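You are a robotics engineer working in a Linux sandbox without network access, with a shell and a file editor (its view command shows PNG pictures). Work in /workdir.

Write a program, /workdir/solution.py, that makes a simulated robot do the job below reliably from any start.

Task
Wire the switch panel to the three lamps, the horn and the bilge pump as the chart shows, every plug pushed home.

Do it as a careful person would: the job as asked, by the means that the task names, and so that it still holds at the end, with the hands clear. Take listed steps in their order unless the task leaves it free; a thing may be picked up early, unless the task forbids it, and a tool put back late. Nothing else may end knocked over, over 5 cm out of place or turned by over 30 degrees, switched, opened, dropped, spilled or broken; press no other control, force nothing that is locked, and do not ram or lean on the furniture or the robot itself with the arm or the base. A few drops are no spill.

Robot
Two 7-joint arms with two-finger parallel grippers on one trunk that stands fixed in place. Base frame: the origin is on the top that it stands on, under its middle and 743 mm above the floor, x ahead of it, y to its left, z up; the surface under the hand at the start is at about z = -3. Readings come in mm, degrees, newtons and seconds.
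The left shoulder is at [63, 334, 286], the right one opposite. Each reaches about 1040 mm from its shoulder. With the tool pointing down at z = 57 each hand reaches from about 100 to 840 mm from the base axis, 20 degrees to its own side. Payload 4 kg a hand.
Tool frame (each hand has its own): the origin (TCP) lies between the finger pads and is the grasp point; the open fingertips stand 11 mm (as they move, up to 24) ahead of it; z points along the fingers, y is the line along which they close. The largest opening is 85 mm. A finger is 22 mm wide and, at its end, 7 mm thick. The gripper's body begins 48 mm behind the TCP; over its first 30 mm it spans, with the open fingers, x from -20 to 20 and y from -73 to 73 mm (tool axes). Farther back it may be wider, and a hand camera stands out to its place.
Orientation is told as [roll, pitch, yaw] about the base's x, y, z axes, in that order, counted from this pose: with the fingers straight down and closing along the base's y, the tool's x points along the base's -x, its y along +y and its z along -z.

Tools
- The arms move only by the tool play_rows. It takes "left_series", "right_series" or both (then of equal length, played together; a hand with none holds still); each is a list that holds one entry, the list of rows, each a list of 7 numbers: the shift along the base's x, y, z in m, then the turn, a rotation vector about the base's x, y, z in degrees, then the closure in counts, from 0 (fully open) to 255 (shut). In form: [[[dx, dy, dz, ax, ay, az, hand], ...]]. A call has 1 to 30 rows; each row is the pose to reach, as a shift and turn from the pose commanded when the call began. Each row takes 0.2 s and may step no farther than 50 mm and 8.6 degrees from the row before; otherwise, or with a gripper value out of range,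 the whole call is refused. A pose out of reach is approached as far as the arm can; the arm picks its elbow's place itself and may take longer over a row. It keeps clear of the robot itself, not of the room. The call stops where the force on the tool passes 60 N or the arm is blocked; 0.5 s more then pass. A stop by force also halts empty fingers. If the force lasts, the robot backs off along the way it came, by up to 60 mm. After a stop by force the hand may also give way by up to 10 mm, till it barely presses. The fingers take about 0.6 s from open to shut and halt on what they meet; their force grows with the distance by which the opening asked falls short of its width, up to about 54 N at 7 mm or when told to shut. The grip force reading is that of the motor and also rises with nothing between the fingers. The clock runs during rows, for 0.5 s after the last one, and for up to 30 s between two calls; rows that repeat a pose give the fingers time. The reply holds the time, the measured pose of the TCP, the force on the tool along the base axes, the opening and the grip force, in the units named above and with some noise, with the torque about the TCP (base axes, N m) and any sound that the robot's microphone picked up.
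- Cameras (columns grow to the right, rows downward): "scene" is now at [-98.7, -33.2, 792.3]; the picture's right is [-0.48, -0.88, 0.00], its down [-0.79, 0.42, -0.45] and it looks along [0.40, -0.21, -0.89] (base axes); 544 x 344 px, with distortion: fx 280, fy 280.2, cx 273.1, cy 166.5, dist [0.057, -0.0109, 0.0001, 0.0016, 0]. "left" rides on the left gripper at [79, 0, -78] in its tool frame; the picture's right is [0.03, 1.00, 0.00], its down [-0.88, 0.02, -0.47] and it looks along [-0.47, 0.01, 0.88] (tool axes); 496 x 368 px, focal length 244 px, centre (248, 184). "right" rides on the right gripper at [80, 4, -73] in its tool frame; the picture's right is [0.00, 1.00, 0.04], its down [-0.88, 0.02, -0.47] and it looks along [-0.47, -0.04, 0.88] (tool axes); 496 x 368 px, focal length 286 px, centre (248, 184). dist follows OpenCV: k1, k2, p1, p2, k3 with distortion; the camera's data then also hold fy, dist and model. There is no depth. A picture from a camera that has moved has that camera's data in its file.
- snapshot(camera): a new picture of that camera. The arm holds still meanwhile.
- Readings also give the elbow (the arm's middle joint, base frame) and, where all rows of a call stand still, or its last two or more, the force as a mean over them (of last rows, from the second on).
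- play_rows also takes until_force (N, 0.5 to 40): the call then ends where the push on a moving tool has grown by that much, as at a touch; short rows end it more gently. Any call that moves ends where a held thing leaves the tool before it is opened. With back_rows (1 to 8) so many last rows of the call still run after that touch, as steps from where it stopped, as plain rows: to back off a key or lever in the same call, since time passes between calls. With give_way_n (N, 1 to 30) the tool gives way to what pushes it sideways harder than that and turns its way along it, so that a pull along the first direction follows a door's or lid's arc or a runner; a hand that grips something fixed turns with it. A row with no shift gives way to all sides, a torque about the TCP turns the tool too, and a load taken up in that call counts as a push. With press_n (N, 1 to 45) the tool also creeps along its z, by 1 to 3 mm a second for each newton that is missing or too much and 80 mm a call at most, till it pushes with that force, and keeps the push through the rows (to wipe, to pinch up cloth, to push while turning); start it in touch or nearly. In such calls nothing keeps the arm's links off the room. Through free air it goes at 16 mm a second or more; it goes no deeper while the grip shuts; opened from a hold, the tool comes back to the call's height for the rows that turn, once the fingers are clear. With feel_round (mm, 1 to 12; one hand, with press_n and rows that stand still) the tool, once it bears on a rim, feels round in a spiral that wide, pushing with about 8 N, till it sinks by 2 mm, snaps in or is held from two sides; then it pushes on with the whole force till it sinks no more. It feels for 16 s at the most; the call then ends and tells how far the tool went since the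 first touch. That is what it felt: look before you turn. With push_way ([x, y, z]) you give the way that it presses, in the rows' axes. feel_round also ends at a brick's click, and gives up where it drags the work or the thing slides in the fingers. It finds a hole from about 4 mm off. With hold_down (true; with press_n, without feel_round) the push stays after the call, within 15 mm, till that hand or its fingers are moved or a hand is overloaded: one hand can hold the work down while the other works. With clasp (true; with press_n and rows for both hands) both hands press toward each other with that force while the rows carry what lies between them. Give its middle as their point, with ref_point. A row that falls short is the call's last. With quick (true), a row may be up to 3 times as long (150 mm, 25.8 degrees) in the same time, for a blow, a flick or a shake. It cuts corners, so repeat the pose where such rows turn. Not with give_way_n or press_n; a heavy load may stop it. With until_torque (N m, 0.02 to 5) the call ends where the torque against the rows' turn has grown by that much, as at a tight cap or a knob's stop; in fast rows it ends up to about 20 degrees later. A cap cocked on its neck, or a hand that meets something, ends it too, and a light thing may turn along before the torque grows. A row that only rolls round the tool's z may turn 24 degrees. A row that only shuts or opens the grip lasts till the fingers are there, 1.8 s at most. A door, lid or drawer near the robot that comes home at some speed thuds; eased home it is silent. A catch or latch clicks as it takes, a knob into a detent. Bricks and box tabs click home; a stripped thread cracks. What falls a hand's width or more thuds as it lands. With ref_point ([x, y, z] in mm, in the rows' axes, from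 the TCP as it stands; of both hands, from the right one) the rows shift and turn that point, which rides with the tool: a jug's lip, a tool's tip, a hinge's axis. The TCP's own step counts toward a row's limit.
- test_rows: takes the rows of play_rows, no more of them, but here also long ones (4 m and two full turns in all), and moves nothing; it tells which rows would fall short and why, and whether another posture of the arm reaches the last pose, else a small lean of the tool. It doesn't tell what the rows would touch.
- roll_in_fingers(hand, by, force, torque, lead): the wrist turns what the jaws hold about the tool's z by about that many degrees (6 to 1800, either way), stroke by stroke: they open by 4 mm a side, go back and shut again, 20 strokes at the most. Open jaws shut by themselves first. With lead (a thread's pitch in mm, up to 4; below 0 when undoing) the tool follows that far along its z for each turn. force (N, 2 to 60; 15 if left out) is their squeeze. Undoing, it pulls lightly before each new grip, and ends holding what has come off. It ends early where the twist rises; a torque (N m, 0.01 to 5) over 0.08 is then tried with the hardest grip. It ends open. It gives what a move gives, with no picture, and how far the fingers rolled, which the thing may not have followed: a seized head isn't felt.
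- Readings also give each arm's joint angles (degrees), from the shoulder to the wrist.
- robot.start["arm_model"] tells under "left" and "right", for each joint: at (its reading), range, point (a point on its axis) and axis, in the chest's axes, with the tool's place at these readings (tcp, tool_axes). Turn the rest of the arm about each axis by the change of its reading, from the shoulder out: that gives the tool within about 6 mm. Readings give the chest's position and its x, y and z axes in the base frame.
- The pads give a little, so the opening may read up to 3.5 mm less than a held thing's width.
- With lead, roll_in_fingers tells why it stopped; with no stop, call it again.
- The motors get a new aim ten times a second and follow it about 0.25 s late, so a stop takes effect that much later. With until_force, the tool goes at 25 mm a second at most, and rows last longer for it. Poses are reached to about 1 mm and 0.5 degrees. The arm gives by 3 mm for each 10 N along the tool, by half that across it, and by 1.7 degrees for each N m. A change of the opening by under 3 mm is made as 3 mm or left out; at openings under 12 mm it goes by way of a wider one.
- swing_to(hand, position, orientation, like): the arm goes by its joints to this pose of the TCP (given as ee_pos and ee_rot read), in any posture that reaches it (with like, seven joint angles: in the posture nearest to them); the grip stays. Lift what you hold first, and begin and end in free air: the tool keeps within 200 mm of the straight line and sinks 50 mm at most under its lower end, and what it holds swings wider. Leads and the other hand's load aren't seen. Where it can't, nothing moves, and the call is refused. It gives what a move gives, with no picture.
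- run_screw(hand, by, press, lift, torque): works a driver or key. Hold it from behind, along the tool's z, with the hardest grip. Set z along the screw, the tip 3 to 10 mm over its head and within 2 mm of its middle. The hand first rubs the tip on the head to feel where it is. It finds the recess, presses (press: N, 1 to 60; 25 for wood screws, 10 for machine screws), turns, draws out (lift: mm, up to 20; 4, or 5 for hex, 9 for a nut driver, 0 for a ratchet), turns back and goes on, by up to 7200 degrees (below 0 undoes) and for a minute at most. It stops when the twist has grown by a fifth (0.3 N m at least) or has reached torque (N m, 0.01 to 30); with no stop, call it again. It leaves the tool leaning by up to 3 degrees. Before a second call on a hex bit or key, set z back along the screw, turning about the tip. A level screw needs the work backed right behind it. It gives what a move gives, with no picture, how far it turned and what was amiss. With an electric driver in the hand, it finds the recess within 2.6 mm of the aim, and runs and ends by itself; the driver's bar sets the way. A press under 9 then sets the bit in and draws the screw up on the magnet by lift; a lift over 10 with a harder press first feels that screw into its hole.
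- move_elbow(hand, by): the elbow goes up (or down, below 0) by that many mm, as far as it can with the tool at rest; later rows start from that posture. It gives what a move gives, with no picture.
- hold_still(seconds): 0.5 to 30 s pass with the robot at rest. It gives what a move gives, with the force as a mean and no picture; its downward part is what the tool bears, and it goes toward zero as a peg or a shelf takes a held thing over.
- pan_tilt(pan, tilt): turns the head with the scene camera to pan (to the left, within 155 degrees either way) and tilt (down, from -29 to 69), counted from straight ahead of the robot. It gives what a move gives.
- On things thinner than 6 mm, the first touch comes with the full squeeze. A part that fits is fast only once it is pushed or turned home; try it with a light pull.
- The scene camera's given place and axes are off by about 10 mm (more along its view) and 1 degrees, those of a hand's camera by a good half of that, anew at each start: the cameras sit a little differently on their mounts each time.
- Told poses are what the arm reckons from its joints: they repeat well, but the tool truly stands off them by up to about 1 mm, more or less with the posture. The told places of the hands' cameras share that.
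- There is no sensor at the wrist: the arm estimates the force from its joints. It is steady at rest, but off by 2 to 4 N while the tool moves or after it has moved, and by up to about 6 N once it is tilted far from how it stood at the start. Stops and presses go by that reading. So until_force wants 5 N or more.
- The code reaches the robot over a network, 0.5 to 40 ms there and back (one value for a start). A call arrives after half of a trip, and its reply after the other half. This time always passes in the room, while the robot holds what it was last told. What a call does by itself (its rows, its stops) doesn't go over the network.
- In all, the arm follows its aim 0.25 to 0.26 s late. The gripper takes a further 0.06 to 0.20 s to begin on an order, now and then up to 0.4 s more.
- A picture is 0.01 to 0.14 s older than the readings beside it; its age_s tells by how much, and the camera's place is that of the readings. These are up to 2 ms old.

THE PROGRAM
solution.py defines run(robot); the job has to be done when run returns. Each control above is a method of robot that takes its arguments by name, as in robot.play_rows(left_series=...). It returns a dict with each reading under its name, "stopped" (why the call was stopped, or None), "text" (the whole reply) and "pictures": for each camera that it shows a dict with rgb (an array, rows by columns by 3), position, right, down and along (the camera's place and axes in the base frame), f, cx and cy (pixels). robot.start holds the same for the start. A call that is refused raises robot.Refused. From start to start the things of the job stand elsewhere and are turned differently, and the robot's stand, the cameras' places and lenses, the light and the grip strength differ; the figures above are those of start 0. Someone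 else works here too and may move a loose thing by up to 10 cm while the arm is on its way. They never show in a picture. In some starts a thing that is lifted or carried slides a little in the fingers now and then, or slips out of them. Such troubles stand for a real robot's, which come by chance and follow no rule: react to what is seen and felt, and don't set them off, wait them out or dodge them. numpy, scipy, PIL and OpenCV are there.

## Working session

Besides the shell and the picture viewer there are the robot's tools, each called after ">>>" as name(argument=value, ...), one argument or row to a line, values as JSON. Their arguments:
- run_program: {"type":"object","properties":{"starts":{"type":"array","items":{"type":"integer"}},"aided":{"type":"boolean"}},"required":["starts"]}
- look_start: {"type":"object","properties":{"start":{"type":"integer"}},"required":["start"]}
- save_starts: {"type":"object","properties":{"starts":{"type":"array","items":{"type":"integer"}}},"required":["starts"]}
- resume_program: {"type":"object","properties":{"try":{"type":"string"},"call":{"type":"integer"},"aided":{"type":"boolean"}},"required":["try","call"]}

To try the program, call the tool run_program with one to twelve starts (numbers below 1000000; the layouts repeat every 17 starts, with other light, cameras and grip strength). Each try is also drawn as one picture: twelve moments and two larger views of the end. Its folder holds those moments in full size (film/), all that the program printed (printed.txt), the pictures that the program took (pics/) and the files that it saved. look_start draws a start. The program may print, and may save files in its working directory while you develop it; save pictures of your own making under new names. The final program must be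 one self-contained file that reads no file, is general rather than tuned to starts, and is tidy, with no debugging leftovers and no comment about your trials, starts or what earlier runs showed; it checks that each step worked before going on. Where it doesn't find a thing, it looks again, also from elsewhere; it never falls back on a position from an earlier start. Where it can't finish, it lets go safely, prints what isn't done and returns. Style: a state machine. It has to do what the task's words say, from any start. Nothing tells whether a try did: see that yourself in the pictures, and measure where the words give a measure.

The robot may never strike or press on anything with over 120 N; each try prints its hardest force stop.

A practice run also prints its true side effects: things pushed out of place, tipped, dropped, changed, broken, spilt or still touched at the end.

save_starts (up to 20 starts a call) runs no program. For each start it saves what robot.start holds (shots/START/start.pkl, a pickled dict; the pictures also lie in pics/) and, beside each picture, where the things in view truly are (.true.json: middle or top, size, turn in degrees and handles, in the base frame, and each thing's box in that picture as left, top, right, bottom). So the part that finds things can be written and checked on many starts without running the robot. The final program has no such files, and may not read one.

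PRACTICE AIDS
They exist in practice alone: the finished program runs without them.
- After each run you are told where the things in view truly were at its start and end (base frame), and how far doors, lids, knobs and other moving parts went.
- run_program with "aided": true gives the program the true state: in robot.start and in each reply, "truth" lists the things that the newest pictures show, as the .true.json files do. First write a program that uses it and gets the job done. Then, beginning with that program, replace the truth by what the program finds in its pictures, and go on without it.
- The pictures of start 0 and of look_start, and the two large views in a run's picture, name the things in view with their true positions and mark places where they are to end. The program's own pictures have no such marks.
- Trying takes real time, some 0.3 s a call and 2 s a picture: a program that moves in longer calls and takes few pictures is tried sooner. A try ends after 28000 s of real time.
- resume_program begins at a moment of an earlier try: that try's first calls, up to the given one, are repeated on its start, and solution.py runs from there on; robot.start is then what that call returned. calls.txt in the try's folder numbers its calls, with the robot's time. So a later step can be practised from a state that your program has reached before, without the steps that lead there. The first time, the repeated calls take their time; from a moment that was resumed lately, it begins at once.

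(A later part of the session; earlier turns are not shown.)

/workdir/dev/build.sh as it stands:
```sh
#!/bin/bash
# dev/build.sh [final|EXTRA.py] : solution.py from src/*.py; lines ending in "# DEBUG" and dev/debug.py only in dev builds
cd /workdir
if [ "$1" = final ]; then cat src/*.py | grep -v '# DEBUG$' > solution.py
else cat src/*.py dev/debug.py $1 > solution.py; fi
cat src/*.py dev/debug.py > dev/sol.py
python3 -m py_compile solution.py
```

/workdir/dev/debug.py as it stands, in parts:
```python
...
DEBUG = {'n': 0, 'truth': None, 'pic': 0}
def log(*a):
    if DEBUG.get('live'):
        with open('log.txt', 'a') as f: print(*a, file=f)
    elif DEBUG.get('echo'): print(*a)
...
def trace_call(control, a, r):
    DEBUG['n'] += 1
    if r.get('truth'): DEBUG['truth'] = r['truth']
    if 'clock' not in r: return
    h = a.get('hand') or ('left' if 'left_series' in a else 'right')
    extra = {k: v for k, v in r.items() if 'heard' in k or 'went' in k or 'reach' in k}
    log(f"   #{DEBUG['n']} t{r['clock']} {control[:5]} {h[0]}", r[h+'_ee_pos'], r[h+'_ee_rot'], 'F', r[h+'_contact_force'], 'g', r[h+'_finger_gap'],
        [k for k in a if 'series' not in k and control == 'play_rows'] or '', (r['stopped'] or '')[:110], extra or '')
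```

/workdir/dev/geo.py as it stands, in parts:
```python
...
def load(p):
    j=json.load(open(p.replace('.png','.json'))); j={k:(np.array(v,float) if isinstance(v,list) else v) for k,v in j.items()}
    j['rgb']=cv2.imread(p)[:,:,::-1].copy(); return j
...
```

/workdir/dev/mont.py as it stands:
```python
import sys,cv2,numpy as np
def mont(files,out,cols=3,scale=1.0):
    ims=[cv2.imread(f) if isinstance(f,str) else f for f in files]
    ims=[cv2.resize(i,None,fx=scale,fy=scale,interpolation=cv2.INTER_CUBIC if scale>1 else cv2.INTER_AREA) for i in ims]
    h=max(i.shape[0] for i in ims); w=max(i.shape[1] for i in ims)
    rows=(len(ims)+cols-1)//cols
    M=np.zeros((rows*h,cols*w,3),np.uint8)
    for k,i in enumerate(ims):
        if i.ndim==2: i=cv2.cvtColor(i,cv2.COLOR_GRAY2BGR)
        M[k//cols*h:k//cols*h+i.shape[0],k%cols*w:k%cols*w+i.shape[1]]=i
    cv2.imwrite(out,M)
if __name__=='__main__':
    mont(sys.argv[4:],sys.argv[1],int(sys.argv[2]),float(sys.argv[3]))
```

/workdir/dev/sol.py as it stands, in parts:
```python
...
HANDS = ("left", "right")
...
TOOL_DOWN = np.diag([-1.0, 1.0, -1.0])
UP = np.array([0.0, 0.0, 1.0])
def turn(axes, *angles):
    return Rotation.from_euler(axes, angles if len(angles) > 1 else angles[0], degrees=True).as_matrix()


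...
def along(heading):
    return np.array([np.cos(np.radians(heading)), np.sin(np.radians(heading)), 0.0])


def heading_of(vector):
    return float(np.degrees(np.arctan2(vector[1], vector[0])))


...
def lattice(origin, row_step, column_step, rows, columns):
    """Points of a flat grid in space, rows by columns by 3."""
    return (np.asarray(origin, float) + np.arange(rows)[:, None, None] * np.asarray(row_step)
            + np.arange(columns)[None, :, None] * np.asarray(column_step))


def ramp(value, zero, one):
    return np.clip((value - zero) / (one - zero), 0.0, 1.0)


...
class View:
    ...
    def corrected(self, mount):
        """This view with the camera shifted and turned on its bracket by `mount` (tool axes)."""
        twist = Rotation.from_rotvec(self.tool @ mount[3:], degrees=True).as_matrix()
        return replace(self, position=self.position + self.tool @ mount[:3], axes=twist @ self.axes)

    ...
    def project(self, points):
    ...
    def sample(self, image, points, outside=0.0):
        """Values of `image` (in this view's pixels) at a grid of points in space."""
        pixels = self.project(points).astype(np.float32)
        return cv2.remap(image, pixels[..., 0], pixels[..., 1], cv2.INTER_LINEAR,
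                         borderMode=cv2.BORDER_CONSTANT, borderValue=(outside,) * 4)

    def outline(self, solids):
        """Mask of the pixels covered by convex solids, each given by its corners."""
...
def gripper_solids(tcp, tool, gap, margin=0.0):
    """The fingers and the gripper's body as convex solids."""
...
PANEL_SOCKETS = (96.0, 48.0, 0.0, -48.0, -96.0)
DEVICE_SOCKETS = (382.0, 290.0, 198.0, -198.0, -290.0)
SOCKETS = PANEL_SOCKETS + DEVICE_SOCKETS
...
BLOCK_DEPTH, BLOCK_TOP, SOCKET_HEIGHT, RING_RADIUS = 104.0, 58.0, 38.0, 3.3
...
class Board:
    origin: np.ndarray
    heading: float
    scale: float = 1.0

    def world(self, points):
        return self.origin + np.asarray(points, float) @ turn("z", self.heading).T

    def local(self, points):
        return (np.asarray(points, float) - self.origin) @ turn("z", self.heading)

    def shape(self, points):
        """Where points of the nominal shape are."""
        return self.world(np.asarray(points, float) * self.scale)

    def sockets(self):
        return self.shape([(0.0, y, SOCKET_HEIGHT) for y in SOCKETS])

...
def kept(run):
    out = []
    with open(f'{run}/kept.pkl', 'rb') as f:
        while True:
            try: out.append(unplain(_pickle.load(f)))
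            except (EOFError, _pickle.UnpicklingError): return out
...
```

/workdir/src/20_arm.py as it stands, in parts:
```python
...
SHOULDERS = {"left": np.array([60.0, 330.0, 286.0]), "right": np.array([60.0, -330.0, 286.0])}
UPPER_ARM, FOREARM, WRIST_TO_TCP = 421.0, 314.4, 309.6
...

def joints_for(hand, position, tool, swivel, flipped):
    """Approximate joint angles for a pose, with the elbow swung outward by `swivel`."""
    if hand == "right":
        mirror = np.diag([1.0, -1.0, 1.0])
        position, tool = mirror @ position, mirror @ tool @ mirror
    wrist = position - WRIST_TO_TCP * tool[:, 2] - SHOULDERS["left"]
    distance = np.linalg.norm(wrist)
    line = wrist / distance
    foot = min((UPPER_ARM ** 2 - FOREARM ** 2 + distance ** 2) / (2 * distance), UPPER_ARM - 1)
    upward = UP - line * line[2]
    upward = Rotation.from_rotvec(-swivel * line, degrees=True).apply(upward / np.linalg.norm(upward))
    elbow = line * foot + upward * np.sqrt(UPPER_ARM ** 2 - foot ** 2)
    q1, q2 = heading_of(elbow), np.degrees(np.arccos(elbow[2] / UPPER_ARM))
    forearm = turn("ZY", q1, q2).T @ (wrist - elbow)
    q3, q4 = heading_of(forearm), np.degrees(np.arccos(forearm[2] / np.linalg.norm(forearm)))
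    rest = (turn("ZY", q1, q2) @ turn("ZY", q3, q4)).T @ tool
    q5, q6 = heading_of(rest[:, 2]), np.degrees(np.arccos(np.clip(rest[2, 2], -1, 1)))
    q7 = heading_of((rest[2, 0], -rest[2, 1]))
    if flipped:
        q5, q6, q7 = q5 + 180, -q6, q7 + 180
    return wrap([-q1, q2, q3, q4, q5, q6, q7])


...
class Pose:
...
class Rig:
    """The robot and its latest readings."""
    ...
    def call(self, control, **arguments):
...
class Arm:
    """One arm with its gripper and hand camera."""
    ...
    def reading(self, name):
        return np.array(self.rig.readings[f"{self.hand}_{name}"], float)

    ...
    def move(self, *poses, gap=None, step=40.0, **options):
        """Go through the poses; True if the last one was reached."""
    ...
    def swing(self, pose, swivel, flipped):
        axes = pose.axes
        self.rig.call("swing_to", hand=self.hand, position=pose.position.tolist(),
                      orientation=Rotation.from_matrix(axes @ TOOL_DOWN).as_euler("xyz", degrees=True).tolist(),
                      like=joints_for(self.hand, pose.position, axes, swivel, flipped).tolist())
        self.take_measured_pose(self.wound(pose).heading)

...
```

```bash
cd /workdir && grep -n "reach" runs/007_*/log.txt | cut -c1-330; echo; head -c 1500 runs/007_start3/calls.txt
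```

```text
runs/007_start10/log.txt:41:   #47 t84.1 play_ r [366.0, -62.0, 108.9] [-17.8, -19.2, 2.8] F [-1.1, -2.5, -1.1] g 85.3   {'right hand out of reach, approached as far as the arm can': "row 2 (row 2: the arm would meet the robot's body; short by 4.0 mm and 2.0 degrees)"}
runs/007_start1003/log.txt:40:   #45 t78.0 play_ r [375.0, -93.7, 104.1] [-22.7, -15.7, 7.7] F [-0.9, 0.2, -0.1] g 85.0   {'right hand out of reach, approached as far as the arm can': "row 1 (row 1: the arm would meet the robot's body; short by 5.0 mm and 2.0 degrees)"}
runs/007_start6/log.txt:31:   #35 t68.3 play_ r [360.2, -181.1, 99.4] [-1.0, -15.5, 20.1] F [-2.1, 2.5, 1.3] g 85.2   {'right hand out of reach, approached as far as the arm can': 'row 5 (row 5: joint 3, 5 at its end (1 is at the shoulder); short by 3.0 mm and 4.0 degrees)'}
runs/007_start6/log.txt:35:   #39 t72.5 play_ r [353.9, -179.0, 100.5] [12.7, -12.5, -27.9] F [0.1, 0.8, 1.8] g 85.2   {'right hand out of reach, approached as far as the arm can': 'row 5 (row 5: joint 3, 5 at its end (1 is at the shoulder); short by 4.0 mm and 4.0 degrees)'}
runs/007_start6/log.txt:41:   #45 t78.2 play_ r [323.2, -330.6, 105.7] [-1.9, -7.2, -11.4] F [0.3, 2.5, 0.3] g 85.2   {'right hand out of reach, approached as far as the arm can': 'row 5 (row 5: joint 1, 5 at its end (1 is at the shoulder); short by 11.0 mm and 1.0 degrees)'}
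runs/007_start6/log.txt:42:   #47 t79.3 play_ r [282.7, -351.8, 173.6] [-3.4, 0.0, -11.5] F [0.7, 2.1, -0.1] g 85.2   {'right hand out of reach, approached as far as the arm can': 'row 3 (row 3: joint 1, 5 at its end (1 is at the shoulder); short by 21.0 mm and 4.0 degrees)'}
runs/007_start6/log.txt:44:   #50 t82.4 play_ r [225.4, -215.6, 178.9] [-2.4, 0.0, 2.8] F [-0.1, 0.1, -0.9] g 31.6   {'right hand out of reach, approached as far as the arm can': 'row 4 (row 4: joint 5 at its end (1 is at the shoulder); short by 18.0 mm and 2.0 degrees)'}

1 14.0 s swing_to
2 26.1 s swing_to
3 27.2 s pan_tilt
4 27.2 s snapshot
5 33.0 s play_rows
6 33.0 s snapshot
7 34.7 s play_rows
8 34.7 s snapshot
9 37.5 s play_rows
10 37.5 s snapshot
11 39.5 s play_rows
12 39.5 s snapshot
13 42.0 s play_rows
14 42.0 s snapshot
15 43.8 s play_rows
16 43.8 s snapshot
17 46.1 s play_rows
18 46.1 s snapshot
19 48.3 s play_rows
20 48.3 s snapshot
21 50.4 s play_rows
22 50.4 s snapshot
23 52.7 s play_rows
24 52.7 s snapshot
25 54.1 s play_rows
26 56.0 s play_rows
27 56.0 s snapshot
28 57.9 s play_rows
29 57.9 s snapshot
30 61.0 s play_rows
31 61.1 s snapshot
32 62.0 s play_rows
33 62.0 s snapshot
34 63.9 s play_rows
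35 63.9 s snapshot
36 68.0 s play_rows
37 72.6 s play_rows
38 72.6 s snapshot
39 75.0 s play_rows
40 75.1 s snapshot
41 77.8 s play_rows
42 77.8 s snapshot
43 80.2 s play_rows
44 80.2 s snapshot
45 83.5 s play_rows
46 83.5 s snapshot
47 85.3 s play_rows
48 85.3 s snapshot
49 87.2 s play_rows
50 87.2 s snapshot
51 88.9 s play_rows
52 88.9 s snapshot
53 90.1 s play_rows
54 92.2 s play_rows
55 92.2 s snapshot
56 93.5 s play_rows
57 93.5 s snapshot
58 94.6 s play_rows
59 94.6 s snapshot
60 96.5 s play_rows
61 96.5 s snapshot
62 100.8 s play_rows
```

```bash
cd /workdir && python3 -c "
import pickle,numpy as np
s=pickle.load(open('shots/0/start.pkl','rb'))
for h in ('left','right'):
    m=s['arm_model'][h]
    print(h,m if not isinstance(m,dict) else {k:v for k,v in m.items()})
print(s.keys())
"; cat dev/exp_base.py | head -80
```

```text
left {'at': [39.4, 30.08, -1.38, 53.54, 0.69, 96.32, 139.47], 'range': [[-175.0, 175.0], [-126.0, 126.0], [-175.0, 175.0], [2.0, 145.0], [-175.0, 175.0], [-117.0, 117.0], [-175.0, 175.0]], 'point': [[60.0, 330.0, -128.3], [63.4, 334.2, 0.0], [148.9, 272.2, 182.1], [226.3, 200.4, 364.2], [379.6, 61.0, 387.5], [459.5, -7.5, 399.3], [459.5, -7.8, 231.8]], 'axis': [[0.0, 0.0, -1.0], [0.6347, 0.7727, 0.0], [0.3873, -0.3181, 0.8653], [0.6506, 0.7593, -0.012], [0.7555, -0.6456, 0.1113], [0.6497, 0.7602, -0.0001], [0.0009, -0.0009, -1.0]], 'slides': [False, False, False, False, False, False, False], 'tcp': [459.7, -7.9, 89.8], 'tool_axes': [[-1.0, -0.0002, -0.0009], [-0.0002, 1.0, -0.0009], [0.0009, -0.0009, -1.0]]}
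right {'at': [22.49, 26.56, 59.94, 81.98, -22.87, 84.41, -143.03], 'range': [[-175.0, 175.0], [-126.0, 126.0], [-175.0, 175.0], [2.0, 145.0], [-175.0, 175.0], [-117.0, 117.0], [-175.0, 175.0]], 'point': [[60.0, -330.0, -128.3], [62.1, -335.0, 0.0], [151.4, -304.9, 188.2], [241.6, -264.1, 373.9], [410.8, -383.9, 351.3], [495.1, -447.2, 341.0], [495.3, -447.1, 173.5]], 'axis': [[0.0, 0.0, 1.0], [-0.3825, 0.924, 0.0], [-0.4131, -0.171, -0.8945], [0.5237, 0.759, -0.387], [-0.7954, 0.5982, 0.0969], [0.6011, 0.7992, -0.0001], [-0.0004, 0.0004, 1.0]], 'slides': [False, False, False, False, False, False, False], 'tcp': [495.4, -447.1, 31.5], 'tool_axes': [[-1.0, -0.0004, -0.0004], [-0.0004, 1.0, -0.0004], [0.0004, -0.0004, -1.0]]}
dict_keys(['stopped', 'text', 'clock', 'left_ee_pos', 'left_ee_rot', 'left_contact_force', 'left_moment', 'left_finger_gap', 'left_grip_force', 'left_joint angles', 'left_elbow', 'right_ee_pos', 'right_ee_rot', 'right_contact_force', 'right_moment', 'right_finger_gap', 'right_grip_force', 'right_joint angles', 'right_elbow', 'chest position', 'chest axes', 'head pan, tilt', 'pictures', 'arm_model'])
import numpy as np, pickle, time
from scipy.spatial.transform import Rotation as Rot
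np.set_printoptions(precision=1,suppress=True,linewidth=200)
R0=np.diag([-1.,1,-1])
def rot(rpy): return Rot.from_euler('xyz',rpy,degrees=True).as_matrix()@R0
def Rz(a): return Rot.from_euler('z',a).as_matrix()
def Ry(a): return Rot.from_euler('y',a).as_matrix()
def wrap(a): return (np.asarray(a)+180)%360-180
def ik(hand,p,R,swivel,flip=False,back=False):
    p=np.array(p,float)
    if hand=='right':
        M=np.diag([1,-1,1.]);p=M@p;R=M@R@M
    S=np.array([60,330,286.]);a,b=421,314.4
    w=p-309.6*R[:,2]-S;d=np.linalg.norm(w);u=w/d
    t=(a*a-b*b+d*d)/(2*d);r=np.sqrt(max(0,a*a-t*t))
    up=np.array([0,0,1.])-u*u[2];up/=np.linalg.norm(up);side=np.cross(up,u)
    s=np.radians(swivel);e=u*t+r*(np.cos(s)*up+np.sin(s)*side)
    q1=np.arctan2(e[1],e[0]);q2=np.arccos(e[2]/a)
    A=Rz(q1)@Ry(q2);f=A.T@(w-e);f/=np.linalg.norm(f)
    q3=np.arctan2(f[1],f[0]);q4=np.arccos(f[2])
    B=(A@Rz(q3)@Ry(q4)).T@R
    q5=np.arctan2(B[1,2],B[0,2]);q6=np.arccos(B[2,2]);q7=np.arctan2(B[2,1],-B[2,0])
    q=np.degrees([-q1,q2,q3,q4,q5,q6,np.pi+q7])
    if flip:q=q*[1,1,1,1,1,-1,1]+[0,0,0,0,180,0,180]
    if back:q=q*[1,-1,1,1,1,1,1]+[180,0,180,0,0,0,0]
    return wrap(q)
class Arm:
    def __init__(s,robot,h):
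        s.r=robot;s.h=h;s.p=np.array(robot.start[h+'_ee_pos'],float);s.R=rot(robot.start[h+'_ee_rot']);s.g=0;s.o=robot.start
    def log(s,o,tag=''):
        s.o=o;h=s.h
        print(tag,'t',o['clock'],'err',np.array(o[h+'_ee_pos'])-s.p,'at',o[h+'_ee_pos'],o[h+'_ee_rot'],'F',o[h+'_contact_force'],o[h+'_finger_gap'],np.round(o[h+'_joint angles']).astype(int),o['stopped'] or '',{k:v for k,v in o.items() if k not in s.r.start and 'allow' not in k} or '')
    def swing(s,p,rpy,like=None):
        k={} if like is None else dict(like=[float(x) for x in like])
        try:o=s.r.swing_to(hand=s.h,position=[float(x) for x in p],orientation=[float(x) for x in rpy],**k)
        except s.r.Refused as e: print('refused',e);return
        s.p=np.array(p,float);s.R=rot(rpy);s.log(o,'swing');return o
    def sync(s):
        s.p=np.array(s.o[s.h+'_ee_pos']);s.R=rot(s.o[s.h+'_ee_rot'])
    def move(s,p=None,R=None,g=None,step=40,hold=0,tag='',**k):
        p=s.p if p is None else p;R=s.R if R is None else R; g=s.g if g is None else g
        d=np.array(p,float)-s.p; rv=Rot.from_matrix(R@s.R.T).as_rotvec(degrees=True)
        n=int(max(1,np.ceil(np.linalg.norm(d)/step),np.ceil(np.linalg.norm(rv)/8)))
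        rows=[[*(d*(i+1)/n/1000),*(rv*(i+1)/n),g] for i in range(n)];rows+=[rows[-1]]*hold
        o=s.r.play_rows(**{s.h+'_series':[[[float(x) for x in r] for r in rows]]},**k)
        s.p=np.array(p,float);s.R=R;s.g=g;s.log(o,tag)
        if np.linalg.norm(s.p-o[s.h+'_ee_pos'])>3 or Rot.from_matrix(rot(o[s.h+'_ee_rot'])@R.T).magnitude()>.03:s.sync()
        return o
```

```bash
cd /workdir && python3 - <<'E'
import re
p='dev/debug.py';s=open(p).read()
s=s.replace("""'g', r[h+'_finger_gap'],
""","""'g', r[h+'_finger_gap'],
        'q', ','.join(str(int(x)) for x in r[h+'_joint angles']), 'sw', int(swivel_of(h, r)),
""")
open(p,'w').write(s)
p='src/20_arm.py';s=open(p).read()
s=s.replace('''def joints_for(hand''','''def elbow_circle(wrist):
    """The circle on which the elbow can lie, from the shoulder: its middle, its top and its left."""
    distance = np.linalg.norm(wrist)
    line = wrist / distance
    foot = min((UPPER_ARM ** 2 - FOREARM ** 2 + distance ** 2) / (2 * distance), UPPER_ARM - 1)
    top = UP - line * line[2]
    top *= np.sqrt(UPPER_ARM ** 2 - foot ** 2) / np.linalg.norm(top)
    return line * foot, top, np.cross(top, line)


def swivel_of(hand, readings):
    """How far the elbow is swung outward from its highest place."""
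    tool = turn("xyz", *readings[hand + "_ee_rot"]) @ TOOL_DOWN
    _, top, left = elbow_circle(readings[hand + "_ee_pos"] - WRIST_TO_TCP * tool[:, 2] - SHOULDERS[hand])
    elbow = readings[hand + "_elbow"] - SHOULDERS[hand]
    return heading_of((elbow @ top, elbow @ left * np.sign(SHOULDERS[hand][1])))


def joints_for(hand''')
s=s.replace('''    distance = np.linalg.norm(wrist)
    line = wrist / distance
    foot = min((UPPER_ARM ** 2 - FOREARM ** 2 + distance ** 2) / (2 * distance), UPPER_ARM - 1)
    upward = UP - line * line[2]
    upward = Rotation.from_rotvec(-swivel * line, degrees=True).apply(upward / np.linalg.norm(upward))
    elbow = line * foot + upward * np.sqrt(UPPER_ARM ** 2 - foot ** 2)
''','''    middle, top, left = elbow_circle(wrist)
    elbow = middle + along(swivel)[:2] @ (top, left)
''')
open(p,'w').write(s)
E
cat > dev/e_elbow.py <<'E'
def run(robot):
    DEBUG['live']=True
    rig=Rig(robot);arms={h:Arm(rig,h) for h in HANDS}
    a=arms['right'];l=arms['left']
    l.move(Pose(l.shoulder*(1,1,0)+340*along(35*l.side)+350*UP,17))
    P=Pose(a.shoulder*(1,1,0)+380*along(25*a.side)+300*UP,0)
    t=_time.time();a.swing(P,55,True);log('real',_time.time()-t)
    for k in range(2):
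      for p in [(376,-96,107,0,0,-15),(376,-96,107,35,0,-15),(376,-96,107,-35,0,-15),(366,-62,108,0,-25,-15),(376,-96,107,0,20,-15),(330,-330,100,0,0,0),(330,-330,100,70,0,0),(330,-330,100,-70,0,0),(290,-330,250,0,0,10),(300,200,100,0,0,0),(300,200,100,-70,0,0),(180,0,100,0,0,0),(300,-100,100,0,0,0)]:
        t=_time.time();a.move(Pose(np.array(p[:3],float),*p[3:]));log('real',round(_time.time()-t,1))
      t=_time.time();e=a.reading('elbow');r=rig.call('move_elbow',hand='right',by=-60);log('elbow',e,a.reading('elbow'),'real',_time.time()-t)
    log(r['text'])
E
dev/build.sh dev/e_elbow.py
```

```text
(no output)
```

>>> run_program(
  starts=[3],
  aided=true,
)

```text
start 3: the program ran to its end; ended at 86 s after 30 calls; force stops 0; side effects: none; picture: runs/008_start3/film.png
truly, at the start (base frame, mm): red lead middle [139.0, 136.0, -5.0]; red plug middle [264.0, 148.0, 0.0], turned -96.0 degrees; red plug middle [183.0, 21.0, 0.0], turned -142.0 degrees; yellow lead middle [272.0, 64.0, -5.0]; yellow plug middle [352.0, 147.0, 0.0], turned -51.0 degrees; yellow plug middle [370.0, 77.0, 0.0], turned -60.0 degrees; white lead middle [160.0, -172.0, -5.0]; white plug middle [270.0, -137.0, 0.0], turned -87.0 degrees; white plug middle [256.0, -214.0, 0.0], turned -85.0 degrees; brown lead middle [265.0, -317.0, -4.0]; brown plug middle [333.0, -243.0, 0.0], turned -65.0 degrees; brown plug middle [381.0, -306.0, 0.0], turned -86.0 degrees; green lead middle [262.0, 17.0, -2.0]; green plug middle [370.0, 8.0, 0.0], turned -103.0 degrees; green plug middle [352.0, -29.0, 0.0], turned -99.0 degrees; wiring chart middle [638.0, -38.0, 146.0], turned -85.0 degrees
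truly, at the end (base frame, mm): red lead middle [139.0, 136.0, -5.0]; red plug middle [264.0, 148.0, 0.0], turned -96.0 degrees; red plug middle [183.0, 21.0, 0.0], turned -142.0 degrees; yellow lead middle [272.0, 64.0, -5.0]; yellow plug middle [352.0, 147.0, 0.0], turned -51.0 degrees; yellow plug middle [370.0, 77.0, 0.0], turned -60.0 degrees; white lead middle [160.0, -172.0, -5.0]; white plug middle [270.0, -137.0, 0.0], turned -87.0 degrees; white plug middle [256.0, -214.0, 0.0], turned -85.0 degrees; brown lead middle [265.0, -317.0, -4.0]; brown plug middle [333.0, -243.0, 0.0], turned -65.0 degrees; brown plug middle [381.0, -306.0, 0.0], turned -86.0 degrees; green lead middle [262.0, 17.0, -2.0]; green plug middle [370.0, 8.0, 0.0], turned -103.0 degrees; green plug middle [352.0, -29.0, 0.0], turned -99.0 degrees; wiring chart middle [638.0, -38.0, 146.0], turned -85.0 degrees
```

```bash
cd /workdir && sed -E 's/ F \[[^]]*\] g [0-9.]+//' runs/008_start3/log.txt | paste - - | cut -c1-260 | head -40
```

```text
   #1 t4.8 play_ l [337.6, 525.4, 350.1] [-0.1, 0.1, 17.0] q -98,24,-89,92,24,87,170 sw 35   	   #2 t17.2 swing r [403.9, -490.9, 299.8] [0.1, 0.0, 0.2] q -77,38,-91,94,-141,-87,-16 sw 53   
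real 7.901219844818115	   #3 t20.9 play_ r [376.7, -95.7, 107.7] [-0.2, -15.2, 0.0] q 7,34,-52,123,-116,-43,-103 sw 28   
real 2.6	   #4 t22.4 play_ r [376.5, -96.3, 107.4] [-0.2, -15.1, 34.7] q -6,37,-62,126,-110,-38,-69 sw 35   
real 1.0	   #5 t24.9 play_ r [376.6, -96.4, 107.1] [0.2, -15.0, -35.4] q 17,35,-44,116,-127,-51,-130 sw 25   
real 1.8	   #6 t26.8 play_ r [366.1, -61.9, 108.6] [-25.7, -13.3, 6.8] q 31,46,-46,102,-124,-77,-99 sw 33   
real 1.3	   #7 t29.6 play_ r [376.7, -95.8, 107.1] [20.6, -14.0, -5.4] q -9,31,-52,135,-86,-16,-125 sw 26   
real 1.9	   #8 t31.6 play_ r [329.1, -329.1, 99.8] [0.3, 0.1, 0.2] q -52,43,-77,133,-122,-52,-64 sw 47   
real 1.5	   #9 t34.1 play_ r [330.3, -329.7, 99.7] [0.0, -0.1, 70.0] q -53,56,-89,133,-115,-67,-5 sw 64   
real 1.8	   #10 t38.6 play_ r [330.4, -330.2, 99.2] [-0.2, 0.3, -70.3] q -44,30,-59,133,-136,-38,-118 sw 29   
real 3.0	   #11 t41.3 play_ r [289.9, -329.7, 250.0] [0.0, 10.0, 0.0] q -65,40,-104,116,-148,-85,-51 sw 55   
real 1.8	   #12 t44.6 play_ r [299.7, 200.2, 99.7] [-0.3, 0.2, -0.1] q 42,58,-52,71,-134,-71,-94 sw 44   
real 2.3	   #13 t47.1 play_ r [300.0, 200.2, 100.4] [0.1, -0.1, -69.9] q 47,53,-38,71,-146,-65,-157 sw 31   
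real 1.9	   #14 t49.8 play_ r [180.1, -0.6, 99.7] [-0.1, -0.1, 0.1] q 29,39,-59,120,-133,-48,-117 sw 35   
real 1.9	   #15 t51.3 play_ r [300.0, -100.2, 99.8] [0.0, 0.0, 0.0] q 0,39,-63,123,-130,-48,-94 sw 37   
real 1.2	   #16 t52.5 move_ r [299.7, -99.8, 99.9] [0.0, 0.0, 0.0] q -4,50,-77,123,-120,-60,-105 sw 52   
elbow [ 323.9 -338.1  613.1] [ 377.8 -365.   559.9] real 0.7562198638916016	   #17 t53.8 play_ r [376.0, -95.6, 107.4] [0.3, -14.9, -0.1] q -1,45,-71,123,-106,-59,-112 sw 46   
real 0.9	   #18 t55.3 play_ r [376.4, -96.1, 107.7] [-0.1, -15.0, 35.2] q -12,50,-79,126,-102,-55,-76 sw 54   
real 1.0	   #19 t57.8 play_ r [376.2, -95.9, 106.9] [0.1, -15.1, -35.3] q 7,44,-63,115,-116,-64,-139 sw 41   
real 1.8	   #20 t59.8 play_ r [365.7, -62.2, 107.5] [-25.8, -13.5, 6.8] q 24,54,-61,102,-117,-87,-106 sw 47   
real 1.6	   #21 t61.7 play_ r [375.6, -95.7, 107.5] [20.7, -14.0, -5.1] q -21,49,-77,135,-86,-41,-123 sw 52   
real 1.3	   #22 t63.4 play_ r [330.0, -329.2, 100.2] [0.5, -0.1, 0.0] q -53,51,-85,133,-117,-61,-71 sw 58   
real 1.4	   #23 t65.9 play_ r [330.0, -330.0, 99.8] [-0.2, 0.1, 70.0] q -51,63,-96,133,-113,-76,-10 sw 74   
real 1.7	   #24 t70.5 play_ r [329.9, -330.2, 99.7] [-0.1, -0.2, -70.2] q -49,37,-71,133,-126,-46,-129 sw 39   
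real 3.2	   #25 t73.2 play_ r [289.7, -330.3, 250.2] [0.1, 10.1, 0.1] q -61,48,-110,116,-144,-91,-61 sw 67   
real 2.1	   #26 t77.3 play_ r [300.2, 199.7, 100.2] [0.0, 0.0, -0.3] q 39,61,-59,71,-127,-74,-98 sw 51   
real 2.8	   #27 t79.8 play_ r [300.3, 199.8, 100.6] [-0.2, -0.1, -70.1] q 44,56,-45,71,-140,-68,-161 sw 37   
real 2.0	   #28 t83.2 play_ r [180.4, 0.2, 99.3] [0.0, 0.0, 0.2] q 25,44,-67,119,-126,-53,-123 sw 43   
real 2.2	   #29 t84.5 play_ r [299.8, -99.7, 100.1] [0.2, 0.2, 0.3] q -3,45,-71,123,-124,-54,-100 sw 46   
real 1.1	   #30 t85.6 move_ r [299.8, -99.6, 100.0] [0.0, 0.0, 0.2] q -5,54,-81,123,-117,-65,-108 sw 58   
elbow [ 355.  -356.   584.9] [ 395.9 -371.   536.1] real 0.7999165058135986	clock: 85.6
left_ee_pos: [338.5, 524.4, 349.5]	left_ee_rot: [0.0, 0.1, 16.9]
left_contact_force: [0.1, -1.3, -0.9]	left_moment: [0.28, 0.02, 0.11]
left_finger_gap: 85.1	left_grip_force: 0.0
left_joint angles: [-97.5, 24.0, -89.2, 92.9, 24.0, 87.2, 170.2]	left_elbow: [26.9, 491.9, 673.1]
right_ee_pos: [299.8, -99.6, 100.0]	right_ee_rot: [0.0, 0.0, 0.2]
right_contact_force: [0.6, 1.2, 0.4]	right_moment: [0.0, 0.06, -0.13]
right_finger_gap: 85.1	right_grip_force: 0.1
right_joint angles: [-5.1, 54.5, -81.5, 123.1, -117.7, -65.3, -108.9]	right_elbow: [395.9, -371.0, 536.1]
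chest position: [0.1, -0.0, 285.6]	chest axes: [[1.0, 0.0, 0.0], [0.0, 1.0, 0.0], [0.0, 0.0, 1.0]]
head pan, tilt: [3.9, 66.0]	
```

```bash
cd /workdir
dev/build.sh; cat > dev/t_rect.py <<'E'
import sys;sys.path.insert(0,'dev')
from sol import *
from mont import mont
ims=[]
for s in (3,4,6,14):
    K=kept(f'runs/007_start{s}');b=[k for k in K if k['tag']=='scene'][0]['board']
    S=[k for k in K if k['tag']=='socket']
    for k in (S[0],S[1],S[6]):
        v=k['view']
        g=b.world(lattice([0,k['y']+170,80],[0,0,-.5],[0,-.5,0],170,680))
        ims.append(v.sample(v.rgb,g)[...,::-1])
mont(ims,'view/a.png',3,1)
K=kept(f'runs/007_start3');S=[k for k in K if k['tag']=='socket']
K4=kept(f'runs/007_start4');S4=[k for k in K4 if k['tag']=='socket']
mont([S[0]['view'].rgb[...,::-1],S4[0]['view'].rgb[...,::-1]]+[[k for k in X if k['tag']=='chart'][0]['view'].rgb[...,::-1] for X in (K,K4)],'view/b.png',2,1.8)
E
python3 dev/t_rect.py
```

```text
(no output)
```

View /workdir/view/a.png

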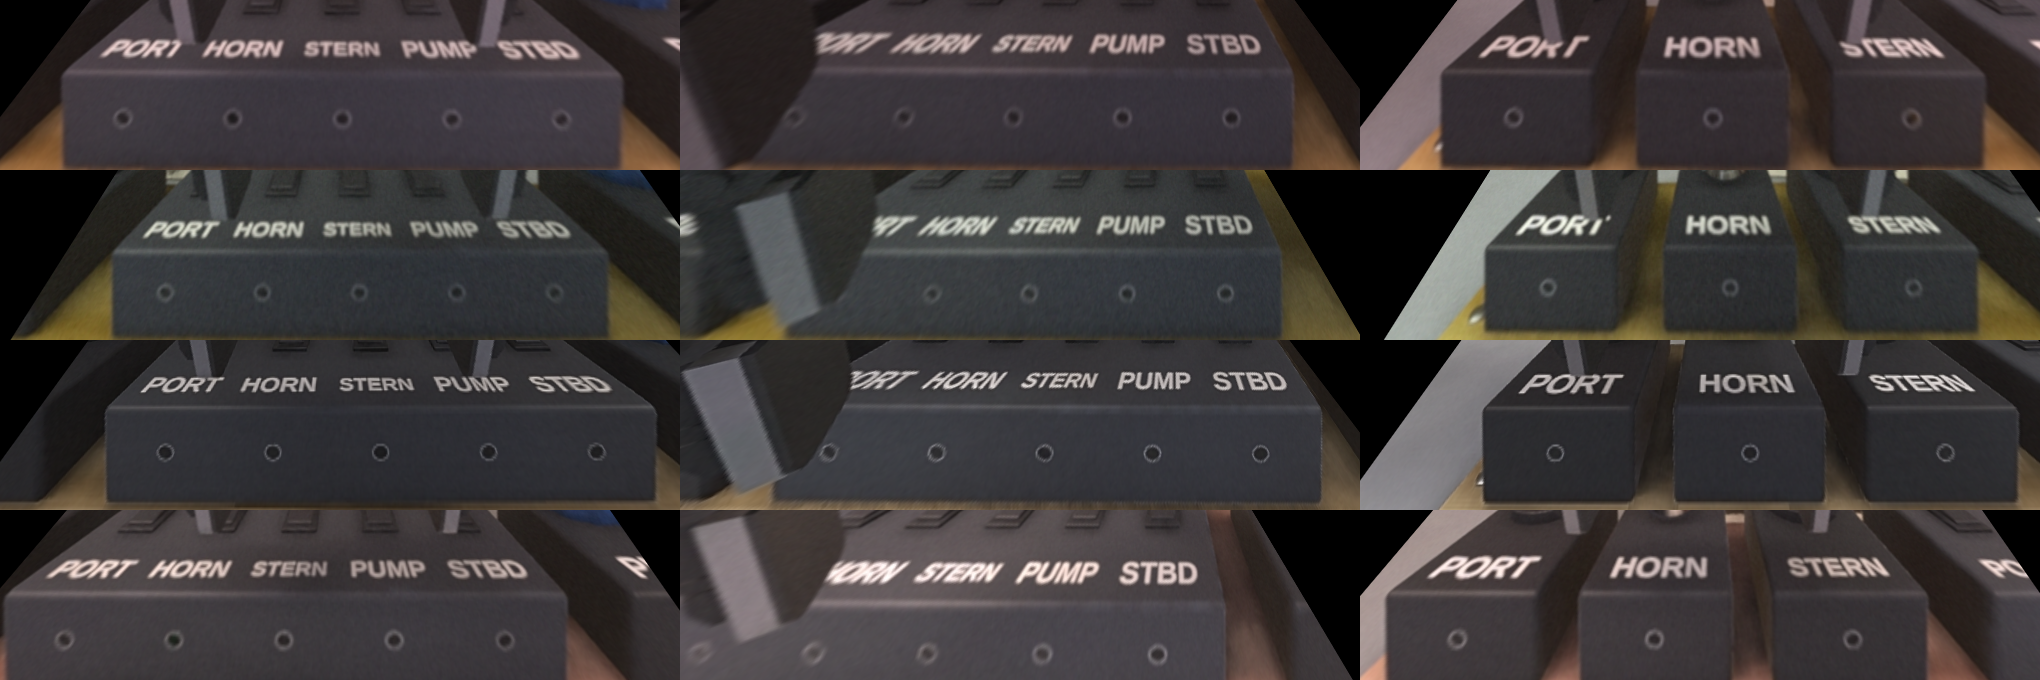

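View /workdir/view/b.png

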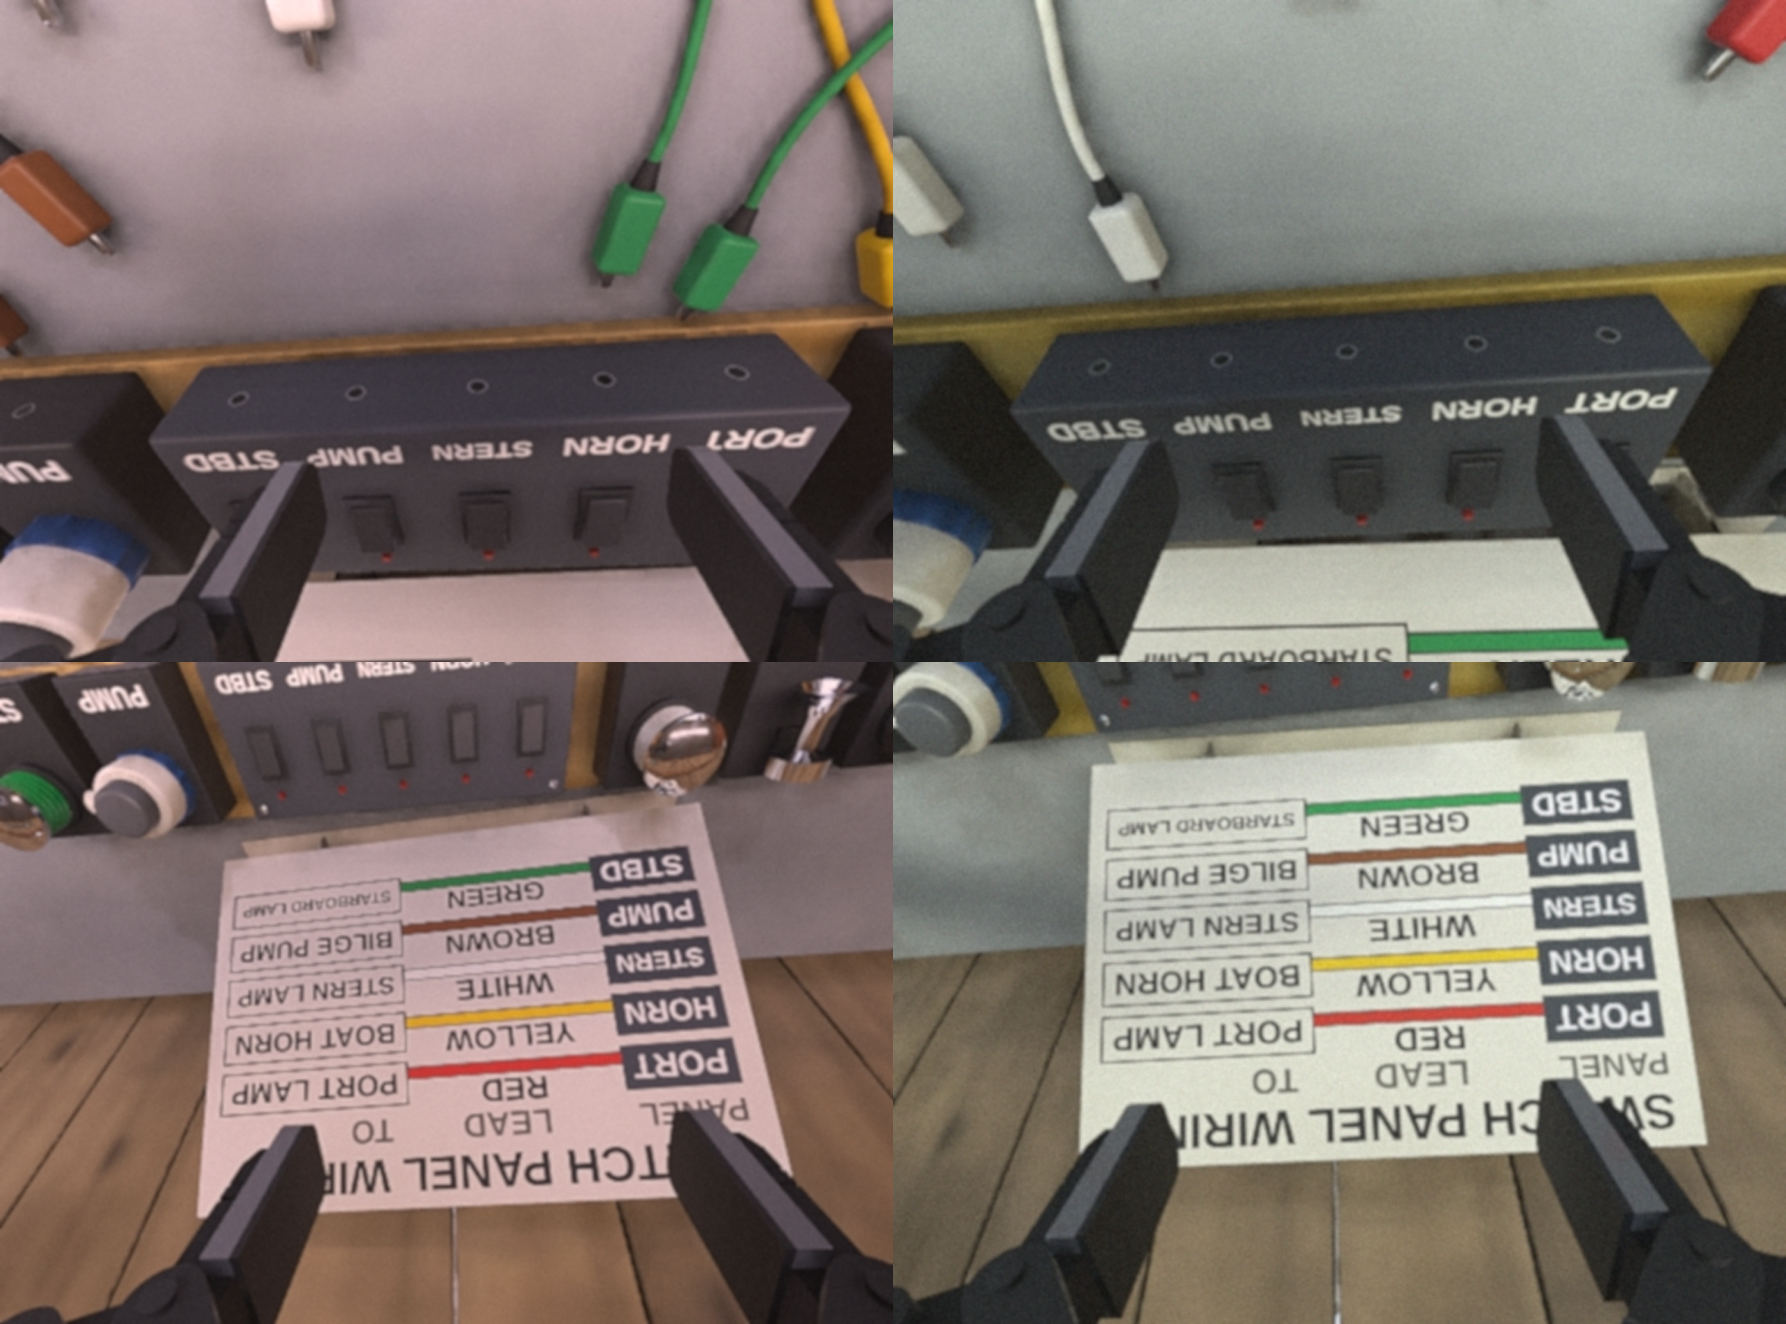

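```bash
cd /workdir && python3 - <<'E'
p='src/30_board.py';s=open(p).read()
s=s.replace("""    scale: float = 1.0

""","""    scale: float = 1.0
    offsets: np.ndarray = field(default_factory=lambda: np.zeros((len(SOCKETS), 3)))

""")
s=s.replace("return self.shape([(0.0, y, SOCKET_HEIGHT) for y in SOCKETS])","return self.shape([(0.0, y, SOCKET_HEIGHT) for y in SOCKETS] + self.offsets)")
open(p,'w').write(s)
E
cat > src/35_sockets.py <<'E'


# ---------------------------------------------------------------------------- the sockets

def find_rings(view, board):
    """Socket rings in the plane of the board's faces, as rows of (y, z, likeness) in the board frame."""
    step, top, left = 0.5, 85.0, 460.0
    grid = board.world(lattice((0, left, top), (0, 0, -step), (0, -step, 0), 180, 1660))
    grey = view.rgb.mean(axis=-1, dtype=np.float32)
    grey[view.outline(gripper_solids(view.tcp, view.tool, view.gap, 2.0)[1:])] = 255
    face = cv2.GaussianBlur(view.sample(grey, grid, 255.0), (0, 0), 0.8)
    radius = np.hypot(*np.mgrid[-15:16, -15:16]) * step
    match = np.zeros(face.shape, np.float32)
    for size in RING_RADIUS * np.array([0.9, 1.05, 1.2]):
        ring = 1.2 * np.exp(-((radius - size) / 0.9) ** 2) - ramp(radius, size - 0.3, size - 1.6)
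        match[15:-15, 15:-15] = np.maximum(
            match[15:-15, 15:-15], cv2.matchTemplate(face, ring.astype(np.float32), cv2.TM_CCOEFF_NORMED))
    window = np.ones((25, 25), np.uint8)
    brightest = cv2.dilate(cv2.blur(face, (5, 5)), window)
    match[(brightest > 1.7 * cv2.medianBlur(face.astype(np.uint8), 25)) | (brightest > 200)] = 0
    rings = []
    for row, column in np.argwhere((match == cv2.dilate(match, window)) & (match > 0.5)):
        weight = np.maximum(match[row - 3:row + 4, column - 3:column + 4] - 0.6 * match[row, column], 0)
        down, right = np.array(ndimage.center_of_mass(weight)) - 3 + (row, column)
        rings.append((left - right * step, top - down * step, match[row, column]))
    return np.reshape(rings, (-1, 3))


def sight_sockets(view, board, slack):
    """The pixels of the sockets in a view, by socket; all of them may lie `slack` off their expected places."""
    rings = find_rings(view, board)
    misses = rings[None, :, :2] - board.local(board.sockets())[:, None, 1:]
    best, top = {}, 0.0
    for shift in misses[np.linalg.norm(misses, axis=-1) < slack]:
        distance = np.linalg.norm((misses - shift) / (4 + slack / 3, 3 + slack / 8), axis=-1)
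        pairs = {socket: row.argmin() for socket, row in enumerate(distance) if row.min() < 1}
        score = sum(1 - 0.2 * distance[pair] for pair in pairs.items()) - 0.3 * np.linalg.norm(shift) / slack
        if score > top:
            best, top = pairs, score
    return {socket: view.project(board.world((0, *rings[ring, :2]))) for socket, ring in best.items()}


def adjust(rough, sightings):
    """Fit the board and the hand cameras' mounts to the sightings, each an uncorrected view with its pixels.

    Returns the board, the mounts by hand and the typical miss in pixels.
    """
    count = len(SOCKETS)
    offsets = [(0.1, 0.3, 0.1)] * len(PANEL_SOCKETS) + [(OFFS, 8.0, OFFS)] * len(DEVICE_SOCKETS)
    spread = np.concatenate([(25, 25, 10, 3, 0.06), np.ravel(offsets), np.tile((4, 4, 4, 0.6, 0.6, 0.6), 2),
                             np.tile((0.3, 0.3, 0.3, 0.05, 0.05, 0.05), len(sightings))])

    def unpack(unit):
        pose, shifts, cameras = np.split(unit * spread, (5, 5 + 3 * count))
        board = Board(rough.origin + pose[:3], rough.heading + pose[3], rough.scale + pose[4], shifts.reshape(-1, 3))
        cameras = cameras.reshape(-1, 6)
        return board, dict(zip(HANDS, cameras)), cameras[2:]

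    def misses(unit):
        board, mounts, wobbles = unpack(unit)
        sockets = board.sockets()
        return np.concatenate([view.corrected(mounts[view.hand] + wobble).project(sockets[list(pixels)])
                               - list(pixels.values()) for (view, pixels), wobble in zip(sightings, wobbles)]).ravel()

    def residuals(unit):
        miss = misses(unit) / 0.25
        return np.concatenate([miss / (1 + (miss / 3) ** 2) ** 0.25, unit])

    unit = optimize.least_squares(residuals, np.zeros(len(spread)), method="lm", ftol=1e-4).x
    DEBUG['wobble'] = unpack(unit)[2]  # DEBUG
    return (*unpack(unit)[:2], float(np.sqrt(np.mean(misses(unit) ** 2))))
OFFS=3.0
E
dev/build.sh; cat > dev/t_ring.py <<'E'
import sys,time;sys.path.insert(0,'dev')
from sol import *
for s in (3,4,5,6,8,10,14,1003):
    K=kept(f'runs/007_start{s}');b0=b=[k for k in K if k['tag']=='scene'][0]['board']
    S=[k for k in K if k['tag']=='socket'];sg=[];m={h:np.zeros(6) for h in HANDS};t=time.time();seen=set();out=[]
    for k in S:
        v=k['view'];px=sight_sockets(v.corrected(m[v.hand]),b,55 if not sg else 20 if k['y']==0 else 30)
        out.append(''.join(map(str,px)))
        if px: sg.append((v,px))
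        b,m,r=adjust(b0,sg)
    T=[t_ for t_ in K[1]['things'] if 'plug' in t_['name']]
    print(s,out,'%.1fs'%(time.time()-t),'rms %.2f'%r,b.origin,'%.2f %.3f'%(b.heading,b.scale),'plug z',np.median([t_['centre'][2] for t_ in T]),T[0].get('size'))
    print('   ',m,'wob',np.round(DEBUG['wobble'].std(0),2).tolist());print(b.local(b.sockets()).T)
E
python3 dev/t_ring.py
```

```text
Traceback (most recent call last):
  File "/workdir/dev/t_ring.py", line 7, in <module>
    v=k['view'];px=sight_sockets(v.corrected(m[v.hand]),b,55 if not sg else 20 if k['y']==0 else 30)
                   ~~~~~~~~~~~~~^^^^^^^^^^^^^^^^^^^^^^^^^^^^^^^^^^^^^^^^^^^^^^^^^^^^^^^^^^^^^^^^^^^^
  File "/workdir/dev/sol.py", line 568, in sight_sockets
    misses = rings[None, :, :2] - board.local(board.sockets())[:, None, 1:]
                                              ~~~~~~~~~~~~~^^
  File "/workdir/dev/sol.py", line 455, in sockets
    return self.shape([(0.0, y, SOCKET_HEIGHT) for y in SOCKETS] + self.offsets)
                                                                   ^^^^^^^^^^^^
AttributeError: 'Board' object has no attribute 'offsets'
```

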